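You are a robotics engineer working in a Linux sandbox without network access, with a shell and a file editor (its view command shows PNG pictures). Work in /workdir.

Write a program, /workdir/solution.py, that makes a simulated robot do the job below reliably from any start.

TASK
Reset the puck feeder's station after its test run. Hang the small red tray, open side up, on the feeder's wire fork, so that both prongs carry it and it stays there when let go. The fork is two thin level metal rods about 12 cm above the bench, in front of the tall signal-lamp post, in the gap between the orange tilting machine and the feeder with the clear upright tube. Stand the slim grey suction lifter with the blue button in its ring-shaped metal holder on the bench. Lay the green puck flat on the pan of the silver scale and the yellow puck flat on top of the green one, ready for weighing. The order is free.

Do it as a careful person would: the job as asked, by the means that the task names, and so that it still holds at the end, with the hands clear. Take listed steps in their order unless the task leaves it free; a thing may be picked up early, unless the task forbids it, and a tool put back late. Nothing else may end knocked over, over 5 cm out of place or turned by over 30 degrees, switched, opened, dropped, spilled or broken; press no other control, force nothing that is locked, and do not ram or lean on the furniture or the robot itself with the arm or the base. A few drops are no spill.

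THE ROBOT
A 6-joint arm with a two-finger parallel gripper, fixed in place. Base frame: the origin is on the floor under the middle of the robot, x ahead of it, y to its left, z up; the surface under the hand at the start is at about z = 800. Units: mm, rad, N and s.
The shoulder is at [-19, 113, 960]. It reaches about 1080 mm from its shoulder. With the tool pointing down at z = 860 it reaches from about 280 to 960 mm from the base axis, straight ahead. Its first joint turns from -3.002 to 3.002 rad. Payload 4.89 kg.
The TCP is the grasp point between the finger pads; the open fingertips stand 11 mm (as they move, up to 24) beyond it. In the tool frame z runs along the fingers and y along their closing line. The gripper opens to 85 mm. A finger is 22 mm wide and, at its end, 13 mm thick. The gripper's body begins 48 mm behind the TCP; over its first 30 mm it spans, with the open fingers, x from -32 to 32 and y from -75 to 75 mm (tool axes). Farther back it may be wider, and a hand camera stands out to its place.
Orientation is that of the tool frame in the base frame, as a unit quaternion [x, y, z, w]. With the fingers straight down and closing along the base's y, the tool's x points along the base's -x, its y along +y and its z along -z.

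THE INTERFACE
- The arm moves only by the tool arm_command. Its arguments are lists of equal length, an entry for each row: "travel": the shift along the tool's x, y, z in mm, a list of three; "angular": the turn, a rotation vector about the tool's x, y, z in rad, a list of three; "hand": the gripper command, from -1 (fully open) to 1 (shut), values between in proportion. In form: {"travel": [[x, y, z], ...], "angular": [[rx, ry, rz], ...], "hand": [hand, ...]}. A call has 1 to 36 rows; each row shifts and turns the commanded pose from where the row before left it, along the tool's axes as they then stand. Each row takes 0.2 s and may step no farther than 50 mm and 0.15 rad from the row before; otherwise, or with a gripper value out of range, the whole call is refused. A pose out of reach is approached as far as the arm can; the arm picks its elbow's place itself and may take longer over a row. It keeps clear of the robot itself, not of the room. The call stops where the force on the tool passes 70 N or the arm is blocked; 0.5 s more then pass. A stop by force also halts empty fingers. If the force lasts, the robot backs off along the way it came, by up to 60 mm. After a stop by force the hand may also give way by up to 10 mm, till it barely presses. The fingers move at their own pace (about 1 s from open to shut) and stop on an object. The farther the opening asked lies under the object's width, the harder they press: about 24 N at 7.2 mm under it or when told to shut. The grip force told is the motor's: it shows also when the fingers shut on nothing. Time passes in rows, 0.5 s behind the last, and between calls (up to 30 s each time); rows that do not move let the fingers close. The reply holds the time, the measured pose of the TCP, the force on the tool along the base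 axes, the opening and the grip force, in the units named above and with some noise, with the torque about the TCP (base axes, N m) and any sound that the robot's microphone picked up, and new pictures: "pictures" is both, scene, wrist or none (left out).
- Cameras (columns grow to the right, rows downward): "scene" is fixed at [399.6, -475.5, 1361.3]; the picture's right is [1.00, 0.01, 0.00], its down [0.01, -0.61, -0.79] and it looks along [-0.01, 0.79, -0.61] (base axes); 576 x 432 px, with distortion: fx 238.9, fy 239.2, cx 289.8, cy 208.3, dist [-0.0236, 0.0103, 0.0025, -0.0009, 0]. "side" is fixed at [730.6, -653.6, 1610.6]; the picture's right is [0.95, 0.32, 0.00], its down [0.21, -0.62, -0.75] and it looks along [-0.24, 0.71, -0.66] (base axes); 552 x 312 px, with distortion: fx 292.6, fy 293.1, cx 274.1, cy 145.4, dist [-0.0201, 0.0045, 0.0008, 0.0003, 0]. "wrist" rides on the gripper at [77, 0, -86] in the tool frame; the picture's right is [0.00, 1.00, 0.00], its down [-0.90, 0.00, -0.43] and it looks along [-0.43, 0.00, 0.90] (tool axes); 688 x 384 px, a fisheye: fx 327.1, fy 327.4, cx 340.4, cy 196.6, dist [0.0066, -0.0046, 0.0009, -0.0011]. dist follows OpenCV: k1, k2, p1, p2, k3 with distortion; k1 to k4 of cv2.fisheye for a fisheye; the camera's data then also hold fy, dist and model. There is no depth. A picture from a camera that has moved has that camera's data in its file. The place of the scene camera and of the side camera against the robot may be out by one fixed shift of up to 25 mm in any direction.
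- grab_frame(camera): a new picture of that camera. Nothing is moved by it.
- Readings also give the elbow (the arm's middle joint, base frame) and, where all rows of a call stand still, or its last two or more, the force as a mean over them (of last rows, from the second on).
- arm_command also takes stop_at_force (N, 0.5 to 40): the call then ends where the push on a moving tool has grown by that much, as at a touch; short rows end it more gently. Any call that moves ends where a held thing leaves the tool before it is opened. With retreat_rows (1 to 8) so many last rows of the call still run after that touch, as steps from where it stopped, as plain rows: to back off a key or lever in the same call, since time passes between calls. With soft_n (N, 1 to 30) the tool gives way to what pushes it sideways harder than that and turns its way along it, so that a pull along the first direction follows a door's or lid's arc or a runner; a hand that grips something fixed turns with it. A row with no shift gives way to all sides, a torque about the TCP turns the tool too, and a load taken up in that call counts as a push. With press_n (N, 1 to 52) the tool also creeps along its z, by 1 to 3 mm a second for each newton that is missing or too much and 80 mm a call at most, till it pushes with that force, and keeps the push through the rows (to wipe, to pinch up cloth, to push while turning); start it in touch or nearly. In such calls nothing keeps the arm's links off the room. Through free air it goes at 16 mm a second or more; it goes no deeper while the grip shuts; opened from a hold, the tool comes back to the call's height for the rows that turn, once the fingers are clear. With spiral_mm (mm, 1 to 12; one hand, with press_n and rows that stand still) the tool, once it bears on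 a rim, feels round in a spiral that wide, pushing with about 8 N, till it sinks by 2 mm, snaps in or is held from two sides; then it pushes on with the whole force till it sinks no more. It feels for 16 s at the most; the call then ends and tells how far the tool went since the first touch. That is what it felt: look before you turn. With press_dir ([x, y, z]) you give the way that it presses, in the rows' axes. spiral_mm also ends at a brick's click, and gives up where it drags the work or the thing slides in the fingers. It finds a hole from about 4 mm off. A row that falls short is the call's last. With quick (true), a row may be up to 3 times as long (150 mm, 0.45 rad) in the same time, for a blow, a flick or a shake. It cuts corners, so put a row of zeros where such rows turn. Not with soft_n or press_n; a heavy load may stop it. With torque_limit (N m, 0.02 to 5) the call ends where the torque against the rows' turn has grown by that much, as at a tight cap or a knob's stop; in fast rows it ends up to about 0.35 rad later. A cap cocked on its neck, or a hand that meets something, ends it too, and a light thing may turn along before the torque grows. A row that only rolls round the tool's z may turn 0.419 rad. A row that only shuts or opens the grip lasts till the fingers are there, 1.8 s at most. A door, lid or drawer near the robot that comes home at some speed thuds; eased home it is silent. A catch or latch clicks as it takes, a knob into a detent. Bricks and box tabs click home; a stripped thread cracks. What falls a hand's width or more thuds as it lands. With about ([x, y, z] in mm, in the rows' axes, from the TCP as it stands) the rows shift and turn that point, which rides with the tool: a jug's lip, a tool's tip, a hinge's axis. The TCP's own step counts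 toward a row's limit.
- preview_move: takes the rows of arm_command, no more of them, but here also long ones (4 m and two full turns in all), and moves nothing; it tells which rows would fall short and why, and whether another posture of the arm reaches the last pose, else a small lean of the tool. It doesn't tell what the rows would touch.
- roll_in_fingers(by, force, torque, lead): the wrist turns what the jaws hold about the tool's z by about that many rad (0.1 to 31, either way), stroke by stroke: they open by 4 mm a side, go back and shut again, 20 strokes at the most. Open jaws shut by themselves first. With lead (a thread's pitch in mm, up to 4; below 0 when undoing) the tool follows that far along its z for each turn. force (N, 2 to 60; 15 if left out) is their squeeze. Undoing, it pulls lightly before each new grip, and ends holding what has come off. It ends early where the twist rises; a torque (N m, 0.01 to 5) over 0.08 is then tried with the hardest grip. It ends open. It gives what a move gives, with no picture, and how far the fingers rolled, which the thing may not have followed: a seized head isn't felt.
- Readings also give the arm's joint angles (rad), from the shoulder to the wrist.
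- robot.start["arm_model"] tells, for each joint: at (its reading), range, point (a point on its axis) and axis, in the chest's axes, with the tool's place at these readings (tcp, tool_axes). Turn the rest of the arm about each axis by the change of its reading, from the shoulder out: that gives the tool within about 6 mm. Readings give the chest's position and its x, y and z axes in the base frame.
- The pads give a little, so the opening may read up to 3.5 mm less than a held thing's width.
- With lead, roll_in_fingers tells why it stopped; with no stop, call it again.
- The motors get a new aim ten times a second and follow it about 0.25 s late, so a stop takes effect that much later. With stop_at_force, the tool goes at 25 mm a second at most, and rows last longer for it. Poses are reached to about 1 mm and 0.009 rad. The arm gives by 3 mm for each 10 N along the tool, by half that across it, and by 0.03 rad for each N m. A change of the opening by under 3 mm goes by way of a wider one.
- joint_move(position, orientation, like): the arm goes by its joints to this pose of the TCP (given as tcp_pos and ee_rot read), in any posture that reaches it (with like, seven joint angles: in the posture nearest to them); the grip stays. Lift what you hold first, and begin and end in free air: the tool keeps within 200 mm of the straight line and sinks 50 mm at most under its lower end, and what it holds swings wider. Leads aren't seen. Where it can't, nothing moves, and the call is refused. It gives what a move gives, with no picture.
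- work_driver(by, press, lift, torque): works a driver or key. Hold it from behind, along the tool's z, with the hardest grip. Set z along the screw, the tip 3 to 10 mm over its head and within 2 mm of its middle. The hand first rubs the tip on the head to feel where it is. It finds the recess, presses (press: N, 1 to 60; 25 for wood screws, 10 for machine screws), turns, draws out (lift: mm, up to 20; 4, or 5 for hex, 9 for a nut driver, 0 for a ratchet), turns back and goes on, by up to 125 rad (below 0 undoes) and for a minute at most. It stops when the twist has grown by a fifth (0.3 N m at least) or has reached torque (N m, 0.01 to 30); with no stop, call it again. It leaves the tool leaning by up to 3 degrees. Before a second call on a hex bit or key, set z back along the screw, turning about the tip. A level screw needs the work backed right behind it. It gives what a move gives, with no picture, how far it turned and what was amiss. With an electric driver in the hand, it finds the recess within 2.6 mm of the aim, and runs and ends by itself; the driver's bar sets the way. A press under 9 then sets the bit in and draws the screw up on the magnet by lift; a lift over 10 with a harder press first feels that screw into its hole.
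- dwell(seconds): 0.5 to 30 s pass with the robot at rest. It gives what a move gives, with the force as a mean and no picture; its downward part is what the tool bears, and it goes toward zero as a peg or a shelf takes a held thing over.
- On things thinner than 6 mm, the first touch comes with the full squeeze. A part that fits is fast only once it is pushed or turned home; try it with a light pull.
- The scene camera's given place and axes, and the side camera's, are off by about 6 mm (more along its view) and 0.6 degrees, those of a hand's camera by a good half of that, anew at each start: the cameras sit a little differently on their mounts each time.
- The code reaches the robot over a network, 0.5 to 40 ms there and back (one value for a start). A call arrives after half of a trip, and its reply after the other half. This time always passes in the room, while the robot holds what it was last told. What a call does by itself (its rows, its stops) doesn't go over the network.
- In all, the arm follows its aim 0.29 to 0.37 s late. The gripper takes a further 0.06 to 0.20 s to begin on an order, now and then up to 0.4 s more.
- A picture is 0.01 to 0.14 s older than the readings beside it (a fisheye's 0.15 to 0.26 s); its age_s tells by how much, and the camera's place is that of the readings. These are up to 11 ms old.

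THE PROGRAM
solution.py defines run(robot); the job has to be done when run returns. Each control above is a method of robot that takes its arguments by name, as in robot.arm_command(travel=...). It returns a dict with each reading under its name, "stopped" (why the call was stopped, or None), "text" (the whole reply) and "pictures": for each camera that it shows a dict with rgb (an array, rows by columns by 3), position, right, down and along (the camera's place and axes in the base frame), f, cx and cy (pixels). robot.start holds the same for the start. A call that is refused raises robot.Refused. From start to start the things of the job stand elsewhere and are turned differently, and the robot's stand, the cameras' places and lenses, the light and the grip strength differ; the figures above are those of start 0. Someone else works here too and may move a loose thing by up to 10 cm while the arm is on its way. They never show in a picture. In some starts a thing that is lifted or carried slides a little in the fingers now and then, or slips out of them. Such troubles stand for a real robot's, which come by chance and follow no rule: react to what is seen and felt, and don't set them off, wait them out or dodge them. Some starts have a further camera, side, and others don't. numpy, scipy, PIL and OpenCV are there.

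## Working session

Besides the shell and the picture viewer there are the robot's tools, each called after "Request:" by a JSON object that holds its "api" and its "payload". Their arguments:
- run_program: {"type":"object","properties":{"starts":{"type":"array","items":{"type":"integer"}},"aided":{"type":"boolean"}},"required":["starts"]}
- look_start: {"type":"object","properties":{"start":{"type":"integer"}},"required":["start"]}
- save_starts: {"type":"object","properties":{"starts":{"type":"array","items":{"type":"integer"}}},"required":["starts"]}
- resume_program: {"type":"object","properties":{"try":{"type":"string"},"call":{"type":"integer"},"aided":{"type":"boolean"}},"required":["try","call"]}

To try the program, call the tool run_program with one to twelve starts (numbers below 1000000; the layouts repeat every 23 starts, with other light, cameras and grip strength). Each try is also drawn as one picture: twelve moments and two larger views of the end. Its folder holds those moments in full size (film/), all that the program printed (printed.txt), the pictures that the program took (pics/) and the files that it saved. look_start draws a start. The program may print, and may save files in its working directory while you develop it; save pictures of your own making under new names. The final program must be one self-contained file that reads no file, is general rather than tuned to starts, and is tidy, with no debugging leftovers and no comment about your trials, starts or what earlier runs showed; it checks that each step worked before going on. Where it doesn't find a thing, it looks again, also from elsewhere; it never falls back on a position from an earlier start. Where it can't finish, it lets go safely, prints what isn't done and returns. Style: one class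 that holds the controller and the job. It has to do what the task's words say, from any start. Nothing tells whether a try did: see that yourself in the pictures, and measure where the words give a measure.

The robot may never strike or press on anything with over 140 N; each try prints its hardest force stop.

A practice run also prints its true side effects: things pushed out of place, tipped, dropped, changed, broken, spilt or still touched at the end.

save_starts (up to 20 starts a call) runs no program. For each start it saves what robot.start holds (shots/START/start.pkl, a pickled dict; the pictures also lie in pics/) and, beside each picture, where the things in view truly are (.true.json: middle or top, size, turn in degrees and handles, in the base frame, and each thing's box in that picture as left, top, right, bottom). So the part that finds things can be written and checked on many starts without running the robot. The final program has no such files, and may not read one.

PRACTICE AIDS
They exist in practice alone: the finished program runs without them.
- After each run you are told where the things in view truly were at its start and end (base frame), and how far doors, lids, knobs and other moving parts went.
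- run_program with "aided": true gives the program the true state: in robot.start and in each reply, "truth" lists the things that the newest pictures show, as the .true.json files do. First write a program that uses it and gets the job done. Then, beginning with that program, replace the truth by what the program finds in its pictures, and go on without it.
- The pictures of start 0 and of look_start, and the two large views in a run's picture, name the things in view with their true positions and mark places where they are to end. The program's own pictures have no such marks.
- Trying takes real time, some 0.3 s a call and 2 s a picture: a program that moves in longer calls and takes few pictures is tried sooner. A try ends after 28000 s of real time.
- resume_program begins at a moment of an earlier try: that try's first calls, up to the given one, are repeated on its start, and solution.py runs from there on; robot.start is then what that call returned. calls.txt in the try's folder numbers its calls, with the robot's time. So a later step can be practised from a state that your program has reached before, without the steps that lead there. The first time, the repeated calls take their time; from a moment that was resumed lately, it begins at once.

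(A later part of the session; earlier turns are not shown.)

```bash
cd /workdir; cat src/c_control.py
```

```text
# ---------------------------------------------------------------- the controller and the job

class StationReset:
    """Finds the station with the hand camera, plans clear moves among its fixtures and does the job.

    A step that goes wrong raises RuntimeError; the job loop then lets go, looks again and retries.
    """

    def __init__(self, robot):
        self.robot = robot
        self.station = None   # the station's frame in the base frame
        self.fork = None      # the middle of the prongs' top
        self.things = {}      # name: pose, of the loose things where they were last seen
        self.held = None      # name of the thing in the hand
        self.in_hand = None   # its pose in the tool frame
        self.as_taken = None  # the same when it was taken
        self.grip_bias = np.eye(4)  # by which the hand camera sees a load off its true pose
        self.grip_share = 1.0       # of the load's outline that showed when it was taken
        self.mount = np.eye(4)
        self.white = None
        self.command = -1.0
        self.read(robot.start)
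        self.measure_arm(robot.start)

    # ------------------------------------------------------------ the arm

    def read(self, reply):
        self.opening = float(reply["width"])
        self.tool = frame(reply["tcp_pos"], Rotation.from_quat(reply["ee_rot"]).as_rotvec())
        heading = heading_of(self.tool, 1) - np.pi / 2
        forward = self.tool[0, 2] * np.cos(heading) + self.tool[1, 2] * np.sin(heading)
        joints = reply["joint angles"]
        nearby = joints[0] - joints[-1]
        self.pose = np.r_[reply["tcp_pos"], nearby + wrap(heading - nearby), np.arctan2(forward, -self.tool[2, 2])]
        if self.held and self.opening < GRIPS[self.held][1] * 0.4:
            name, self.held = self.held, None
            self.things[name] = frame(np.r_[middle_of(name, self.tool @ self.in_hand)[:2], BENCH])
            raise RuntimeError(f"the {name} slipped out of the fingers")
        return reply

    def measure_arm(self, start):
        model = start["arm_model"]
        points, axes = np.array(model["point"]), np.array(model["axis"])
        side = axes[1]

        def span(a, b):
            return np.linalg.norm(np.cross(points[b] - points[a], side))

        wrist = points[5] + axes[5] * ((points[6] - points[5]) @ axes[5])
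        self.arm = SimpleNamespace(
            base=points[0] + start["chest position"], limits=np.array(model["range"])[[0, 1, 3, 4, 6]],
            offsets=(points[[1, 3, 5]] - points[0]) @ side, upper=span(1, 3), fore=span(3, 4),
            link=np.linalg.norm(wrist - points[5]), hand=np.linalg.norm(model["tcp"] - wrist))
        self.arm.limits[0] = np.clip(self.arm.limits[0], -MAST_SWING, np.pi)

    def posture(self, poses):
        """For tool poses: whether the arm takes each with ease, and balls that cover the arm there."""
        arm, axes = self.arm, tool_axes(poses)
        wrist = poses[:, :3] - arm.hand * axes[..., 2] - arm.base
        radius = np.hypot(wrist[:, 0], wrist[:, 1])
        swing = np.arctan2(wrist[:, 1], wrist[:, 0]) - np.arcsin(np.minimum(arm.offsets[2] / radius, 1))
        out, up = np.c_[np.cos(swing), np.sin(swing), 0 * swing], np.array([0, 0, 1.0])
        side = np.cross(up, out)
        link = np.cross(axes[..., 2], side)
        bend = np.linalg.norm(link, axis=1)
        link = unit(link)
        knee = wrist - arm.link * link
        ahead, above = (knee * out).sum(1), knee[:, 2]
        cosine = (ahead ** 2 + above ** 2 - arm.upper ** 2 - arm.fore ** 2) / (2 * arm.upper * arm.fore)
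        elbow = np.arccos(np.clip(cosine, -1, 1))
        shoulder = np.arctan2(ahead, above) - np.arctan2(arm.fore * np.sin(elbow), arm.upper + arm.fore * np.cos(elbow))
        pitch = shoulder + elbow + np.pi / 2 - np.arctan2((link * out).sum(1), link[:, 2])
        roll = np.arctan2((link * axes[..., 1]).sum(1), -(link * axes[..., 0]).sum(1))
        roll = swing - poses[:, 3] + wrap(roll - swing + poses[:, 3])
        joints = np.c_[swing, shoulder, elbow, pitch, roll]
        bent = arm.upper * (np.sin(shoulder)[:, None] * out + np.cos(shoulder)[:, None] * up)
        easy = (((joints > arm.limits[:, 0] + 0.12) & (joints < arm.limits[:, 1] - 0.12)).all(1)
                & (elbow > 0.25) & (bend > 0.3) & (ahead > 120) & ((shoulder > 0) | (bent[:, 1] > -MAST_GAP)))
        fore_end = knee + (arm.offsets[1] - arm.offsets[2]) * side
        tubes = [(wrist, knee - 35 * link, 4, 41), (knee, fore_end - 35 * side, 4, 41),
                 (fore_end, bent + arm.offsets[1] * side, 10, 45)]
        centres = np.concatenate([np.linspace(a, b, count, axis=1) for a, b, count, _ in tubes], 1) + arm.base
        return easy, centres, np.concatenate([[radius] * count for _, _, count, radius in tubes])

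    def unwound(self, poses):
        """The same tool poses, with the headings counted so that the wrist stays within its turn."""
        poses = np.array(poses, float)
        bearing = np.arctan2(poses[..., 1] - self.arm.base[1], poses[..., 0] - self.arm.base[0]) - 0.2
        poses[..., 3] = bearing + wrap(poses[..., 3] - bearing)
        return poses

    def obstacles(self, skip):
        fixed = [solid for name, solid in FIXTURES.items() if name not in skip]
        if "lifter" not in self.things:
            fixed.append(LOOSE_THINGS_BOUND)
        solids = [placed(self.station, solid) for solid in fixed]
        return solids + [solid_of(name, place) for name, place in self.things.items() if name not in (*skip, self.held)]

    def clearance(self, poses, opening=None, skip=()):
        """The least room round the arm, the hand and its load at each pose; negative where it can't be."""
        shape, poses = np.shape(poses)[:-1], np.reshape(poses, (-1, 5))
        balls = hand_balls(GRIPS[self.held][1] if self.held else opening or self.opening)
        own = len(balls)
        if self.held:
            (length, width, height), radius = SIZES[self.held]
            rim = outline((length, width), radius, np.linspace(0, height, 2 + int(height / 40)))[::4]
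            points = np.r_[rim, (rim + np.roll(rim, 1, 0)) / 2, rim[::3] * (0.4, 0.4, 1)]
            balls = np.r_[balls, np.c_[apply(self.in_hand, points), np.zeros(len(points))]]
        easy, arm_centres, arm_radii = self.posture(poses)
        centres = balls[:, :3] @ tool_axes(poses[easy]).swapaxes(1, 2) + poses[easy, None, :3]
        room = (centres[:, FINGER_BALLS:own, 2] - balls[FINGER_BALLS:own, 3]).min(1) - BENCH
        if self.held and "bench" not in skip:
            room = np.minimum(room, centres[:, own:, 2].min(1) - BENCH)
        own_base = prism(frame(self.arm.base - (0, 0, 100)), (400, 400, 340), 200)
        room = np.minimum(room, room_among([own_base], centres, balls[:, 3]))
        centres, radii = np.concatenate([centres, arm_centres[easy]], 1), np.r_[balls[:, 3], arm_radii]
        room = np.minimum(room, room_among(self.obstacles(skip), centres, radii))
        result = np.full(len(poses), -100.0)
        result[easy] = room
        return result.reshape(shape)

    def best_ways(self, ways, costs, opening=None, skip=(), least=3.0, heading=None):
        """Those lists of tool poses that have room; first the roomy and cheap ones that need little turning."""
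        ways = np.array(ways)
        ways[..., 3] += (self.unwound(ways[:, 0]) - ways[:, 0])[:, None, 3]
        room = self.clearance(ways, opening, skip).min(1)
        turns = np.abs(ways[:, 0, 3] - (self.pose[3] if heading is None else heading))
        costs = costs + 0.15 * np.maximum(18 - room, 0) + 0.15 * turns
        return [ways[k] for k in np.argsort(costs) if room[k] > least]

    def rows(self, poses):
        frames = [self.tool] + [tool_frame(pose) for pose in poses]
        steps = [np.linalg.inv(a) @ b for a, b in zip(frames, frames[1:])]
        return {"travel": [step[:3, 3].tolist() for step in steps], "hand": [self.command] * len(steps),
                "angular": [Rotation.from_matrix(step[:3, :3]).as_rotvec().tolist() for step in steps]}

    def reaches(self, corners):
        """Whether the robot itself lets the arm follow these poses."""
        poses = interpolate([self.pose, *corners], 150, 0.6)[1:37]
        return "row" not in str(self.robot.preview_move(**self.rows(poses)).get("would fall short"))

    def send(self, corners, step=35.0, touch=None):
        """Move through tool poses in straight lines; True if a touch ended the move."""
        poses = interpolate([self.pose, *corners], step, 0.13)[1:]
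        options = {"stop_at_force": touch} if touch else {}
        for first in range(0, len(poses), 36):
            reply = self.read(self.robot.arm_command(**self.rows(poses[first:first + 36]), **options))
            if touch and "as much as was asked" in (reply["stopped"] or ""):
                return True
            if reply["stopped"]:
                raise RuntimeError(f"a move was cut short ({reply['stopped']})")
        if np.linalg.norm(self.pose[:3] - poses[-1, :3]) > 10:
            raise RuntimeError("the arm fell short of its aim")
        return False

    def trim(self, pose, tolerance=0.8):
        """Go the short way to a pose and take out what is left of the error."""
        for _ in range(4):
            error = pose - self.pose
            if np.linalg.norm(error[:3]) < tolerance and np.abs(error[3:]).max() < 0.006:
                break
            self.send([pose], step=15.0)

    def drafts(self, start, goal, rise):
        """The corners of routes, straight or by a hub, at several heights; with a load also low ones that climb late."""
        floors = {max(start[2], goal[2]), start[2]} if self.held else {max(start[2], goal[2])}
        hubs, middle = [self.at(*hub)[:2] for hub in HUBS], (start + goal) / 2
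        yield [start, goal]
        for height in [floor + step for floor in floors for step in (0, 25, 60, 120, 200, 300, 400) if step <= rise]:
            first, last = np.r_[start[:2], height, start[3:]], np.r_[goal[:2], height, goal[3:]]
            turns = [[np.r_[hub, height, pose[3:]] for pose in poses]
                     for hub in hubs for poses in ([middle], [start, goal])]
            for via in [[], *turns]:
                if len(via) == 1:
                    yield [start, *via, goal]
                if height > goal[2] - 15:
                    yield [start, first, *via, last, goal]
                    continue
                for short in (0, 80, 160):
                    foot = last + np.r_[short * unit([first, *via][-1][:2] - last[:2]), 0, 0, 0]
                    yield [start, first, *via, foot, np.r_[foot[:2], goal[2:]], goal]

    def routes(self, start, goal, rise, skip=()):
        """The corners of routes that keep clear of everything, the best first."""
        @functools.lru_cache(maxsize=None)
        def grade(leg):
            """2 for a roomy leg, 1 for a tight one, 0 for a blocked one; near the ends there may be less room."""
            poses = interpolate(np.array(leg), 15, 0.08)
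            room = self.clearance(poses, skip=skip)
            gone = np.linalg.norm((poses[:, None] - [start, goal]) * (1, 1, 1, 150, 150), axis=2)
            return sum((room > np.minimum((ends + widening * gone).min(1), most)).all()
                       for widening, most in ((0.06, 20), (0.02, 8)))

        ends, tight = np.minimum(self.clearance([start, goal], skip=skip), 20) - 3, []
        for route in sorted(self.drafts(start, goal, rise), key=self.route_cost):
            legs = [(tuple(a), tuple(b)) for a, b in zip(route, route[1:])][::-1]
            if all(map(grade, legs)):
                if min(map(grade, legs)) == 2:
                    yield route[1:]
                else:
                    tight.append(route[1:])
        yield from tight

    def route_cost(self, route):
        """Short routes are best; a load is carried low, where a slip does the least harm."""
        route = np.array(route)
        lengths = np.linalg.norm(np.diff(route, axis=0) * (1, 1, 1, 120, 120), axis=1)
        if not self.held:
            return lengths.sum()
        heights = (route[1:, 2] + route[:-1, 2]) / 2 - route[:, 2].min()
        return lengths @ (1 + heights / 50) + self.overflight(route)

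    def overflight(self, route):
        """A cost for carrying the load over the blocks, the tare button or the bench's edge, where a slip does harm."""
        floor = route[:, :3] * (1, 1, 0) + (0, 0, BENCH)
        legs = np.diff(floor, axis=0)
        points = floor[:-1] + np.linspace(0, 1, 30)[:, None, None] * legs
        risky = (points - self.station[:3, 3]) @ self.station[:3, 0] < BENCH_EDGE + 40
        if "block tray" in self.things:
            risky |= distance_to(solid_of("block tray", self.things["block tray"]), points) < 35
        if "scale" in self.things:
            risky |= np.linalg.norm(points - apply(self.things["scale"], TARE_BUTTON), axis=-1) < 60
        return 4 * risky.mean(0) @ np.linalg.norm(legs, axis=1)

    def travel(self, ways, skip=()):
        """Go to the first pose of the first way that can be reached, and return that way."""
        for rise, way in itertools.product((30, 400) if self.held else (400,), ways[:4] + ways[8:80:18]):
            for route in itertools.islice(self.routes(self.pose, way[0], rise, skip), 4):
                if self.reaches([*route, *way[1:]]):
                    self.follow(route, skip)
                    return way
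        raise RuntimeError("no clear way for the arm")

    def follow(self, route, skip):
        """Move along a route: briskly in the open, slowly and by feel where it is narrow."""
        step = 25.0 if self.held else 40.0
        poses = interpolate([self.pose, *route], step, 0.11)
        narrow = self.clearance(poses[1:], skip=skip) < 18
        for by_feel, rows in itertools.groupby(range(len(narrow)), narrow.__getitem__):
            if self.send(poses[1:][list(rows)], step + 5, touch=8 if by_feel else None):
                here = np.linalg.norm((poses - self.pose) * (1, 1, 1, 150, 150), axis=1).argmin()
                self.send([poses[max(here - 1, 0)]], step=10.0)
                raise RuntimeError("something is in the way")

    def set_opening(self, opening):
        self.command = float(np.clip(1 - 2 * opening / FULLY_OPEN, -1, 1))
        self.read(self.robot.arm_command(travel=[[0, 0, 0]], angular=[[0, 0, 0]], hand=[self.command]))

    # ------------------------------------------------------------ looking

    def at(self, x, y, z=BENCH):
        """A point of the station's frame in the base frame."""
        return apply(self.station, (x, y, z))

    def snap(self):
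        """A picture of the hand camera, with the arm at rest."""
        self.read(self.robot.dwell(seconds=0.5))
        picture = self.robot.grab_frame(camera="wrist")["pictures"]["wrist"]
        axes = np.array([picture["right"], picture["down"], picture["along"]]).T
        given = frame(picture["position"], Rotation.from_matrix(axes).as_rotvec())
< truncated lines 263-429 >
...-------- taking and setting down

    @contextlib.contextmanager
    def supposing(self, held, in_hand=None):
        """Plan as if the hand held this load."""
        now = self.held, self.in_hand
        self.held, self.in_hand = held, in_hand
        try:
            yield
        finally:
            self.held, self.in_hand = now

    def grasps(self, name, place, direct, least=3.0):
        """Ways (hover, lifted, grip) to take a thing from `place`; first those with a free way out."""
        grips, liked = grip_poses(name, place, direct)
        ways = np.stack([shifted(grips, 75), shifted(grips, 38), grips], 1)
        skip = (name, "scale", "green puck") if place[2, 3] > BENCH + 10 and name != "lifter" else (name,)
        lifted = self.unwound(ways[:, 1])
        outward = np.r_[self.at(*OPEN_MIDDLE)[:2] - place[:2, 3], 0, 0, 0]
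        with self.supposing(None):
            exits = self.clearance(np.linspace(lifted, lifted + outward, 6), GRIPS[name][1], skip).min(0)
            costs = 2 * np.abs(grips[:, 4] - liked) + 0.06 * np.clip(15 - exits, 0, 25)
            return self.best_ways(ways, costs, GRIPS[name][0], skip, least)

    def direct_grasps(self, name, place, least=3.0):
        """The best ways to take a thing from `place` that let it go on to its goal by a low route."""
        def leads_on(way):
            with self.supposing(name, np.linalg.inv(tool_frame(way[-1])) @ place):
                routes = (next(self.routes(way[1], entry, 30), None) for entry, *_ in self.goal_ways(way[1])[:2])
                return any(route and self.route_cost([way[1], *route]) < LONGEST_CARRY for route in routes)

        return list(itertools.islice(filter(leads_on, self.grasps(name, place, True, least)[:10]), 3))

    def goal_ways(self, start):
        """Ways (entry, ..., over, seat) to bring the load from the pose `start` to where it belongs."""
        if self.held == "tray":
            return self.fork_ways()
        seats = self.holding_at(self.goal(self.held), start[3] + np.arange(-12, 12) * 15 * DEG)
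        if self.held == "lifter":
            beside = np.r_[55 * unit(self.at(*OPEN_MIDDLE) - self.at(*HOLDER_AT)), 0, 0]
            poses = [shifted(seats, up=70) + beside, shifted(seats, up=70), shifted(seats, up=38), seats]
        else:
            ahead = 45 * np.c_[np.cos(seats[:, 3]), np.sin(seats[:, 3]), np.zeros((len(seats), 3))]
            poses = [shifted(seats, up=28) + ahead * (self.held == "yellow puck"), shifted(seats, up=9), seats]
        return self.best_ways(np.stack(poses, 1), 0, skip=CARRIERS[self.held], least=8, heading=start[3])

    def fork_ways(self):
        """Ways (entry, over, seat) to slide the held tray in above the prongs and lower it onto them."""
        across, along = self.station[:3, 0], self.station[:3, 1]
        twist = wrap(2 * heading_of(tool_frame((0, 0, 0, 0, FORK_LEAN)) @ self.in_hand)) / 2
        ways, costs = [], []
        for turn, tilt, x, y in itertools.product((2, 4, 6), (-3, -1.5, 0, 1.5, 3), (0, 3, 6), (0, -3)):
            heading = heading_of(self.station) + (90 + turn) * DEG - twist
            seat, = self.holding_at(self.fork + x * across + y * along, [heading], tilt * DEG)
            over = shifted(seat, up=PRONG_TIP_RISE + 5 + abs(tilt))
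            ways.append([shifted(over, up=7) + np.r_[12 * across - 140 * along, 0, 0], over, seat])
            costs.append(0.04 * turn + 0.12 * abs(tilt) + 0.04 * x - 0.05 * y)
        return self.best_ways(ways, np.array(costs), skip=CARRIERS["tray"])

    def pick(self, name, direct):
        """Take a thing, with a last look from just above it; False if there is no room for such a grip."""
        opening = GRIPS[name][0]
        for _ in range(4):
            planned = self.things[name]
            ways = self.direct_grasps(name, planned) if direct else self.grasps(name, planned, False, 0)
            if not ways:
                return False
            self.set_opening(opening)
            way = self.travel(ways)
            if not self.note(name, [self.snap()], middle_of(name, planned)):
                self.locate(name)
                continue
            ways = self.grasps(name, self.things[name], direct, 2 if direct else -1)
            change = [np.linalg.norm((other[-1] - way[-1]) * (1, 1, 1, 100, 200)) for other in ways]
            if min(change, default=np.inf) < 18:
                break
        else:
            raise RuntimeError(f"the {name} didn't stay in view")
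        hover, lifted, grip = ways[int(np.argmin(change))]
        if self.send([lifted], touch=5):
            self.send([hover])
            raise RuntimeError(f"something is in the way of the {name}")
        self.trim(lifted)
        blocked = self.send([grip], step=4.0, touch=4)
        if not blocked:
            self.trim(grip)
            self.set_opening(0)
        if blocked or not self.check_grip(name):
            self.set_opening(opening)
            self.send([hover])
            raise RuntimeError(f"the fingers missed the {name}")
        self.held, self.in_hand = name, np.linalg.inv(self.tool) @ self.things[name]
        if "puck" in name and self.in_hand[2, 2] > 0:  # taken from its rim, it will lie on its other face
            self.in_hand = self.in_hand @ frame((0, 0, PUCK_HEIGHT), (np.pi, 0, 0))
        self.as_taken = self.in_hand
        self.send([shifted(grip, up=4), lifted], step=8.0)
        return True

    def holding_at(self, point, headings, tilt=0.0):
        """Tool poses that hold the load upright, or tilted a little, with its underside at this point."""
        up = self.in_hand[:3, 2]
        poses = aimed(point, headings, np.arctan2(-up[0], -up[2]) + np.atleast_1d(tilt))
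        poses[:, :3] -= tool_axes(poses) @ self.in_hand[:3, 3]
        return poses

    def lower(self, seat, slack=5.0):
        """Lower the load till something carries it; True if that is at the height of `seat`."""
        touched = self.send([shifted(seat, up=-slack - 2)], step=1.5, touch=3)
        return touched and abs(self.pose[2] - seat[2]) < slack

    def release(self, skip=()):
        """Open the fingers a little and draw them back along their own line."""
        name, self.held = self.held, None
        self.things[name] = self.tool @ self.in_hand
        self.set_opening(self.opening + (13 if name == "tray" else 20))
        self.back_off((name, *skip))

    def back_off(self, skip):
        backs = shifted(np.tile(self.pose, (7, 1)), np.arange(0, 70, 10)[:, None])
        room = self.clearance(backs, skip=skip)
        free = np.logical_and.accumulate(room > min(room[0], 6) - 3)
        self.send([backs[max(free.sum() - 1, 3)]], step=6.0, touch=4)

    def deliver(self):
        """Bring the load to where it belongs, feel it seated and let go."""
        name, skip = self.held, CARRIERS[self.held]
        self.travel(self.goal_ways(self.pose))
        for ahead, aside, up in ((0, 0, 0), (0, 0, 2), (3, 0, 3), (-3, 0, 3), (0, 3, 4), (0, -3, 4)):
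            shot = self.measure_grip()
            slide = np.linalg.norm((self.in_hand @ np.linalg.inv(self.as_taken))[:3, 3])
            if name == "tray" and (slide > 11 or abs(self.in_hand[1, 2]) > np.sin(3.5 * DEG)):
                raise RuntimeError("the tray has slid too far in the fingers")
            if name == "yellow puck":
                self.note("green puck", [shot], middle_of("green puck", self.things["green puck"]))
            ways = self.goal_ways(self.pose)[:5]
            for way in ways:
                way[:, :3] += apply(frame(turn=(0, 0, way[0, 3])), (ahead, aside, 0))
                way[:-1, 2] += up
            *way_in, seat = self.travel(ways, skip)
            self.trim(way_in[0])
            if not self.send(way_in[1:], step=5.0, touch=4):
                self.trim(way_in[-1])
                if self.lower(seat):
                    return self.release(skip)
                self.send(way_in[-1:], step=5.0)
            self.send([np.r_[self.pose[:2], way_in[0][2:]], way_in[0]] if name == "lifter" else way_in[:1], step=8.0)
        raise RuntimeError(f"the {name} could not be seated")

    def set_aside(self, handy=False):
        """Set the load down on a free spot of the bench; if `handy`, so that it can go on to its goal from there."""
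        upright = self.holding_at(self.pose[:3], [0.0])[0, 4]
        tilt = np.round((self.pose[4] - upright) / (np.pi / 2)) * np.pi / 2 * (self.held == "lifter")
        points = plane(self.station, *SPARE_AREA, BENCH + LIFTER_RADIUS * (tilt != 0), 40.0).reshape(-1, 3)
        headings = self.pose[3] + np.arange(-8, 9) * 20 * DEG
        seats = np.concatenate([self.holding_at(point, headings, tilt) for point in points])
        costs = np.linalg.norm(seats[:, :2] - self.pose[:2], axis=1) / 300
        if self.held == "tray":
            twist = heading_of(self.tool @ self.in_hand) - self.pose[3]
            costs += 2 * np.abs(np.cos(seats[:, 3] + twist - heading_of(self.station)))
            costs += np.abs(apply(np.linalg.inv(self.station), seats[:, :3])[:, 0] - 60) / 120
        ways = np.stack([shifted(seats, up=40), shifted(seats, up=15), seats], 1)
        ways = self.best_ways(ways, costs, skip=("bench",), least=5)
        if handy:
            serving = (way for way in ways[:80] if self.direct_grasps(self.held, tool_frame(way[-1]) @ self.in_hand, 10))
            ways = list(itertools.islice(serving, 3)) or ways
        above, _, seat = self.travel(ways)
        place = tool_frame(seat) @ self.in_hand
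        with contextlib.suppress(RuntimeError):
            self.measure_grip()
        if self.held:
            seat, = self.holding_at(place[:3, 3], [seat[3]], tilt)
            self.trim(shifted(seat, up=25))
            if not self.send([shifted(seat, up=12)], step=4.0, touch=3):
                self.lower(seat, slack=12)
            self.release()

    # ------------------------------------------------------------ the job

    def goal(self, name):
        """Where the middle of a thing's underside belongs."""
        if name == "lifter":
            return self.at(*HOLDER_AT[:2], BENCH + SEAT_HEIGHT)
        if name == "tray":
            return self.fork
        if name == "green puck":
            return apply(self.things["scale"], (0, PAN_OFFSET, SCALE_SIZE[2]))
        return apply(self.things["green puck"], (0, 0, PUCK_HEIGHT))

    def is_done(self, name):
        """Whether a thing was last seen where it belongs."""
        needs = {"green puck": "scale" in self.things, "tray": self.fork is not None,
                 "yellow puck": name == "yellow puck" and self.is_done("green puck")}
        if name not in self.things or name == self.held or not needs.get(name, True):
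            return False
        place = self.things[name]
        off = place[:3, 3] - self.goal(name)
        sideways, slant = {"lifter": (9, 14), "tray": (11, 7), "green puck": (22, 7), "yellow puck": (7, 7)}[name]
        askew = name == "tray" and abs(np.cos(heading_of(place) - heading_of(self.station))) > np.sin(9 * DEG)
        return np.hypot(*off[:2]) < sideways and abs(off[2]) < 5 and slant_of(place) < slant * DEG and not askew

    def bring(self, name):
        """Put a thing where it belongs, by way of a free spot if no grip suits both places, and look at it there."""
        if name == "tray" and self.fork is None:
            self.find_fork()
        if name == "green puck":
            self.locate("scale")
            self.clear_yellow_puck()
        for _ in range(3):
            if self.pick(name, direct=True):
                self.deliver()
                return self.locate(name, *["scale"] * (name == "green puck"))
            if not self.pick(name, direct=False):
                break
            self.set_aside(handy=True)
        raise RuntimeError(f"no room to take the {name}")

    def clear_yellow_puck(self):
        """Take the yellow puck away if it lies on the green one or on the pan's middle."""
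        if "yellow puck" in self.things:
            yellow = self.things["yellow puck"][:3, 3]
            on_green = np.linalg.norm(yellow - self.goal("yellow puck")) < 40 and yellow[2] > BENCH + 10
            if on_green or np.linalg.norm((yellow - self.goal("green puck"))[:2]) < 62:
                if not self.pick("yellow puck", direct=False):
                    raise RuntimeError("no room to take the yellow puck away")
                self.set_aside()

    def drop_here(self):
        """Lower the load straight down till something carries it, and let go."""
        self.send([np.r_[self.pose[:2], BENCH + 20, self.pose[3:]]], step=5.0, touch=3)
        self.release()

    def let_go(self):
        """After trouble: set down what is still held and get the fingers clear."""
        for way_out in (self.set_aside, self.set_aside, self.drop_here):
            if self.held:
                with contextlib.suppress(RuntimeError, self.robot.Refused):
                    way_out()
        with contextlib.suppress(RuntimeError, self.robot.Refused):
            self.release() if self.held else self.back_off(JOB)

    def attempt(self, action, *arguments):
        try:
            action(*arguments)
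            return True
        except (RuntimeError, self.robot.Refused) as trouble:
            print(f"trouble: {trouble}")
            if self.station is not None:
                self.let_go()
            return False

    def work(self):
        """Bring the things one by one, each again and again if need be, and look them all over at the end."""
        tries, inspected = dict.fromkeys(JOB, 0), False
        doubted = {name for name in JOB if name not in self.things}
        while True:
            for name in [name for name in JOB[::-1] if name in doubted and tries[name] < MOST_TRIES]:
                if self.attempt(self.locate, name):
                    doubted.remove(name)
                else:
                    tries[name] += MOST_TRIES / 3
            todo = [name for name in JOB if tries[name] < MOST_TRIES and not self.is_done(name)
                    and (name != "yellow puck" or self.is_done("green puck"))]
            if todo:
                name = min(todo, key=lambda name: tries[name] // 3)
                tries[name] += 1
                if name not in doubted and not self.attempt(self.bring, name):
                    doubted |= {name, "green puck"} if name == "yellow puck" else {name}
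            elif inspected:
                return
            else:
                doubted, inspected = set(JOB), True

    def run(self):
        if any(self.attempt(self.map_station) for _ in range(3)):
            self.work()
            self.attempt(self.park)
        undone = [name for name in JOB if self.station is None or not self.is_done(name)]
        print("not done: " + ", ".join(undone) if undone else "done")

    def park(self):
        self.look_at(self.at(-20, -520), 480, heading_of(self.station), 10 * DEG)
        self.set_opening(FULLY_OPEN)
```

```bash
cd /workdir; sed -n 258,432p src/c_control.py
```

```text
        """A picture of the hand camera, with the arm at rest."""
        self.read(self.robot.dwell(seconds=0.5))
        picture = self.robot.grab_frame(camera="wrist")["pictures"]["wrist"]
        axes = np.array([picture["right"], picture["down"], picture["along"]]).T
        given = frame(picture["position"], Rotation.from_matrix(axes).as_rotvec())
        shot = SimpleNamespace(
            rgb=np.asarray(picture["rgb"]), given=given, camera=given @ self.mount, tool=self.tool,
            opening=self.opening, focal=np.array([picture["f"], picture.get("fy", picture["f"])]),
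            centre=np.array([picture["cx"], picture["cy"]]), dist=np.asarray(picture.get("dist", [0.0]), float),
            white=self.white, layers={})
        shot.clear = clear_view(shot)
        if self.white is None:
            self.white = shot.white = white_level([shot])
        return shot

    def look_at(self, point, distance, heading, slant):
        """Picture a point from about this distance, heading and slant, or the nearest that has room."""
        turn, tip, stretch = np.reshape(np.meshgrid(
            np.arange(-12, 12) * 15 * DEG, np.arange(-2, 4) * 10 * DEG, (1.0, 1.25, 1.6)), (3, -1))
        poses = np.zeros((len(turn), 5))
        poses[:, 3], poses[:, 4] = heading + turn, slant + tip - SIGHT_ANGLE
        sight = distance * stretch[:, None] * (-np.sin(SIGHT_ANGLE), 0, np.cos(SIGHT_ANGLE))
        poses[:, :3] = point - np.einsum("nij,nj->ni", tool_axes(poses), CAMERA_AT + sight)
        self.travel(self.best_ways(poses[:, None], np.abs(turn) + 2.5 * np.abs(tip) + 2 * stretch, least=25))
        return self.snap()

    def survey(self, views):
        """Pictures of the work area from many sides."""
        self.set_opening(FULLY_OPEN)
        facing, shots = heading_of(self.station), []
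        for x, y, distance, heading, slant in views:
            with contextlib.suppress(RuntimeError):
                shots.append(self.look_at(self.at(x, y), distance, facing + heading * DEG, slant * DEG))
        if len(shots) < 2:
            raise RuntimeError("no room to look from")
        return shots

    def fork_views(self):
        """Pictures into the gap between the tilting machine and the feeder, one after the other."""
        for x, y, z, heading, lean in FORK_VIEWS:
            pose = np.r_[self.at(x, y, z), heading_of(self.station) + heading * DEG, lean * DEG]
            with contextlib.suppress(RuntimeError):
                self.travel(self.best_ways([[pose]], 0, least=12))
                yield self.snap()

    def find_station(self):
        """Look round from high up; the slots give the station's heading, the orange cradle its rough place."""
        self.send([np.r_[self.pose[:2], max(self.pose[2], LOOKOUT_HEIGHT), self.pose[3:]]])
        shots = [self.snap()]
        swing = np.arctan2(self.pose[1], self.pose[0])
        for fan in ((-18, 8, 34), (-32, -5, 21, 48)):
            facing = swing + wrap(2 * (slot_heading(shots) - swing)) / 2
            for angle in sorted(facing + np.array(fan) * DEG, reverse=bool(self.pose[3] > facing)):
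                place = self.arm.base[:2] + 470 * np.array([np.cos(angle), np.sin(angle)])
                pose = np.r_[place, LOOKOUT_HEIGHT, angle, -5 * DEG]
                if self.reaches([pose]):
                    self.send([pose], step=45.0)
                    shots.append(self.snap())
            turned = frame(turn=(0, 0, facing))
            grid = plane(turned, (0, 1100), (-700, 1100), CRADLE[2, 3], 8.0)
            orange, _ = mean_over(shots, "orange", grid, least=2)
            match = cv2.blur(orange ** 2, (13, 37)) - 0.5 * cv2.blur(orange ** 2, (25, 49))
            rough = frame(grid.reshape(-1, 3)[match.argmax()] - apply(turned, CRADLE[:3, 3])) @ turned
            if match.max() > 0.25 and self.pin_station(shots, rough, 140, 1.5):
                return shots
        raise RuntimeError("the station was not found")

    def pin_station(self, shots, rough, reach, step):
        """Place the station's frame by the ring of the holder; False if that doesn't show."""
        ring, plainness = holder_ring(shots, rough, reach, step)
        if plainness > 0.13:
            self.station = frame((ring - apply(rough, HOLDER_AT)) * (1, 1, 0)) @ rough
        return plainness > 0.13

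    def map_station(self):
        """Find the station, correct the hand camera's mounting and note where the loose things are."""
        far = self.find_station()
        near = self.survey(SURVEY)
        self.white = white_level(far + near)
        for shot in far + near:
            shot.white, shot.layers = self.white, {}
        self.mount = mount_error(far + near)
        for shot in far + near:
            shot.camera = shot.given @ self.mount
        turn = wrap(2 * (slot_heading(far + near) - heading_of(self.station))) / 2
        if not self.pin_station(near, self.station @ frame(turn=(0, 0, turn)), 50, 0.5):
            self.station = None
            raise RuntimeError("the lifter's holder was not found")
        for name in SIZES:
            self.note(name, far + near)

    def find_fork(self):
        shots = []
        for shot in self.fork_views():
            shots.append(shot)
            offset = prong_offset(shots, self.station) if len(shots) > 1 else None
            if offset is not None:
                self.fork = self.at(offset, 0, PRONG_TOP)
                return
        raise RuntimeError("the fork was not found")

    def note(self, name, shots, near=None):
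        """Note where these pictures show a thing, anywhere or near a point; False if they don't."""
        area = self.station, *WORK_AREA
        if near is not None:
            reach = 130 + max(SIZES[name][0][:2]) * 0.7
            area = frame(near * (1, 1, 0), (0, 0, heading_of(self.station))), (-reach, reach), (-reach, reach)
        screens = [placed(self.station, FIXTURES["holder"])]
        upper = self.things.get("yellow puck") if name == "green puck" and not self.held else None
        if upper is not None:
            screens.append(solid_of("yellow puck", upper))
        if upper is not None and abs(upper[2, 3] - STACK_HEIGHT) < 5 and slant_of(upper) < 10 * DEG:
            under = frame(upper[:3, 3] - (0, 0, PUCK_HEIGHT))  # what bears the yellow puck there is the green one
            place, share = fit_outline(shots, name, under, under, (8, 8, 0, 0, 0, 0), screens)
            place = place if share > shares_of(name)[0] else under
        else:
            place = find_thing(shots, name, area, screens, self.things.get(name) if len(shots) == 1 else None)
        if place is not None:
            self.things[name] = place
        return place is not None

    def locate(self, *names):
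        """Look at things that lie together from two sides; if one isn't there, search the whole bench."""
        missing = list(names)
        if names[0] in self.things:
            middle = middle_of(names[0], self.things[names[0]])
            self.set_opening(FULLY_OPEN)
            if np.linalg.norm((middle - self.at(0, 0))[:2]) < 110:
                shots = list(itertools.islice(self.fork_views(), 2))
            else:
                shots = [self.look_at(middle, 310, self.pose[3], 22 * DEG)]
                side = -1 if self.pose[3] > np.arctan2(middle[1], middle[0]) else 1
                shots.append(self.look_at(middle, 310, self.pose[3] + side * 65 * DEG, 32 * DEG))
            missing = [name for name in names if len(shots) < 2 or not self.note(name, shots, middle)]
        for views in (SURVEY, WIDE_SURVEY):
            if missing:
                for name in missing:
                    self.things.pop(name, None)
                shots = self.survey(views)
                seen = [name for name in SIZES if self.note(name, shots)]
                missing = [name for name in missing if name not in seen]
        if missing:
            raise RuntimeError(f"the {missing[0]} was not found")

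    def measure_grip(self):
        """See how far the load has slid or turned in the fingers since it was taken; returns the picture."""
        shot, best, best_share = self.snap(), None, 0.3
        for turn, slide in itertools.product((0, 0.15, -0.15, 0.35, -0.35), range(0, 43, 7)):
            sunk = frame((0, 0, -slide)) @ self.tool @ frame(turn=(0, turn, 0)) @ self.in_hand
            place, share = fit_outline([shot], self.held, sunk, self.tool, GRIP_PLAY)
            if share > best_share:
                best, best_share = place, share + 0.02
            if best_share > 0.85 * self.grip_share:
                break
        if best is None:
            raise RuntimeError(f"the {self.held} doesn't sit in the fingers as it should")
        self.in_hand = np.linalg.inv(self.tool @ self.grip_bias) @ best
        return shot

    def check_grip(self, name):
        """Whether the shut fingers hold a thing as planned; this picture is what later ones are compared with."""
        place, (_, width, slack) = self.things[name], GRIPS[name]
        self.grip_bias, self.grip_share = np.eye(4), 0.75
        if abs(self.opening - width) > slack:
            return False
        if name == "lifter" and slant_of(place) > 45 * DEG:
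            return True  # a fallen lifter merges with its shadow, so its width has to do
        seen, self.grip_share = fit_outline([self.snap()], name, place, self.tool, GRIP_PLAY)
        self.grip_bias = np.linalg.inv(self.tool) @ seen @ np.linalg.inv(place) @ self.tool
        return self.grip_share > shares_of(name)[0] and np.linalg.norm(self.grip_bias[:3, 3]) < 6

    # ------------------------------------------------------------ taking and setting down

    @contextlib.contextmanager
    def supposing(self, held, in_hand=None):
```

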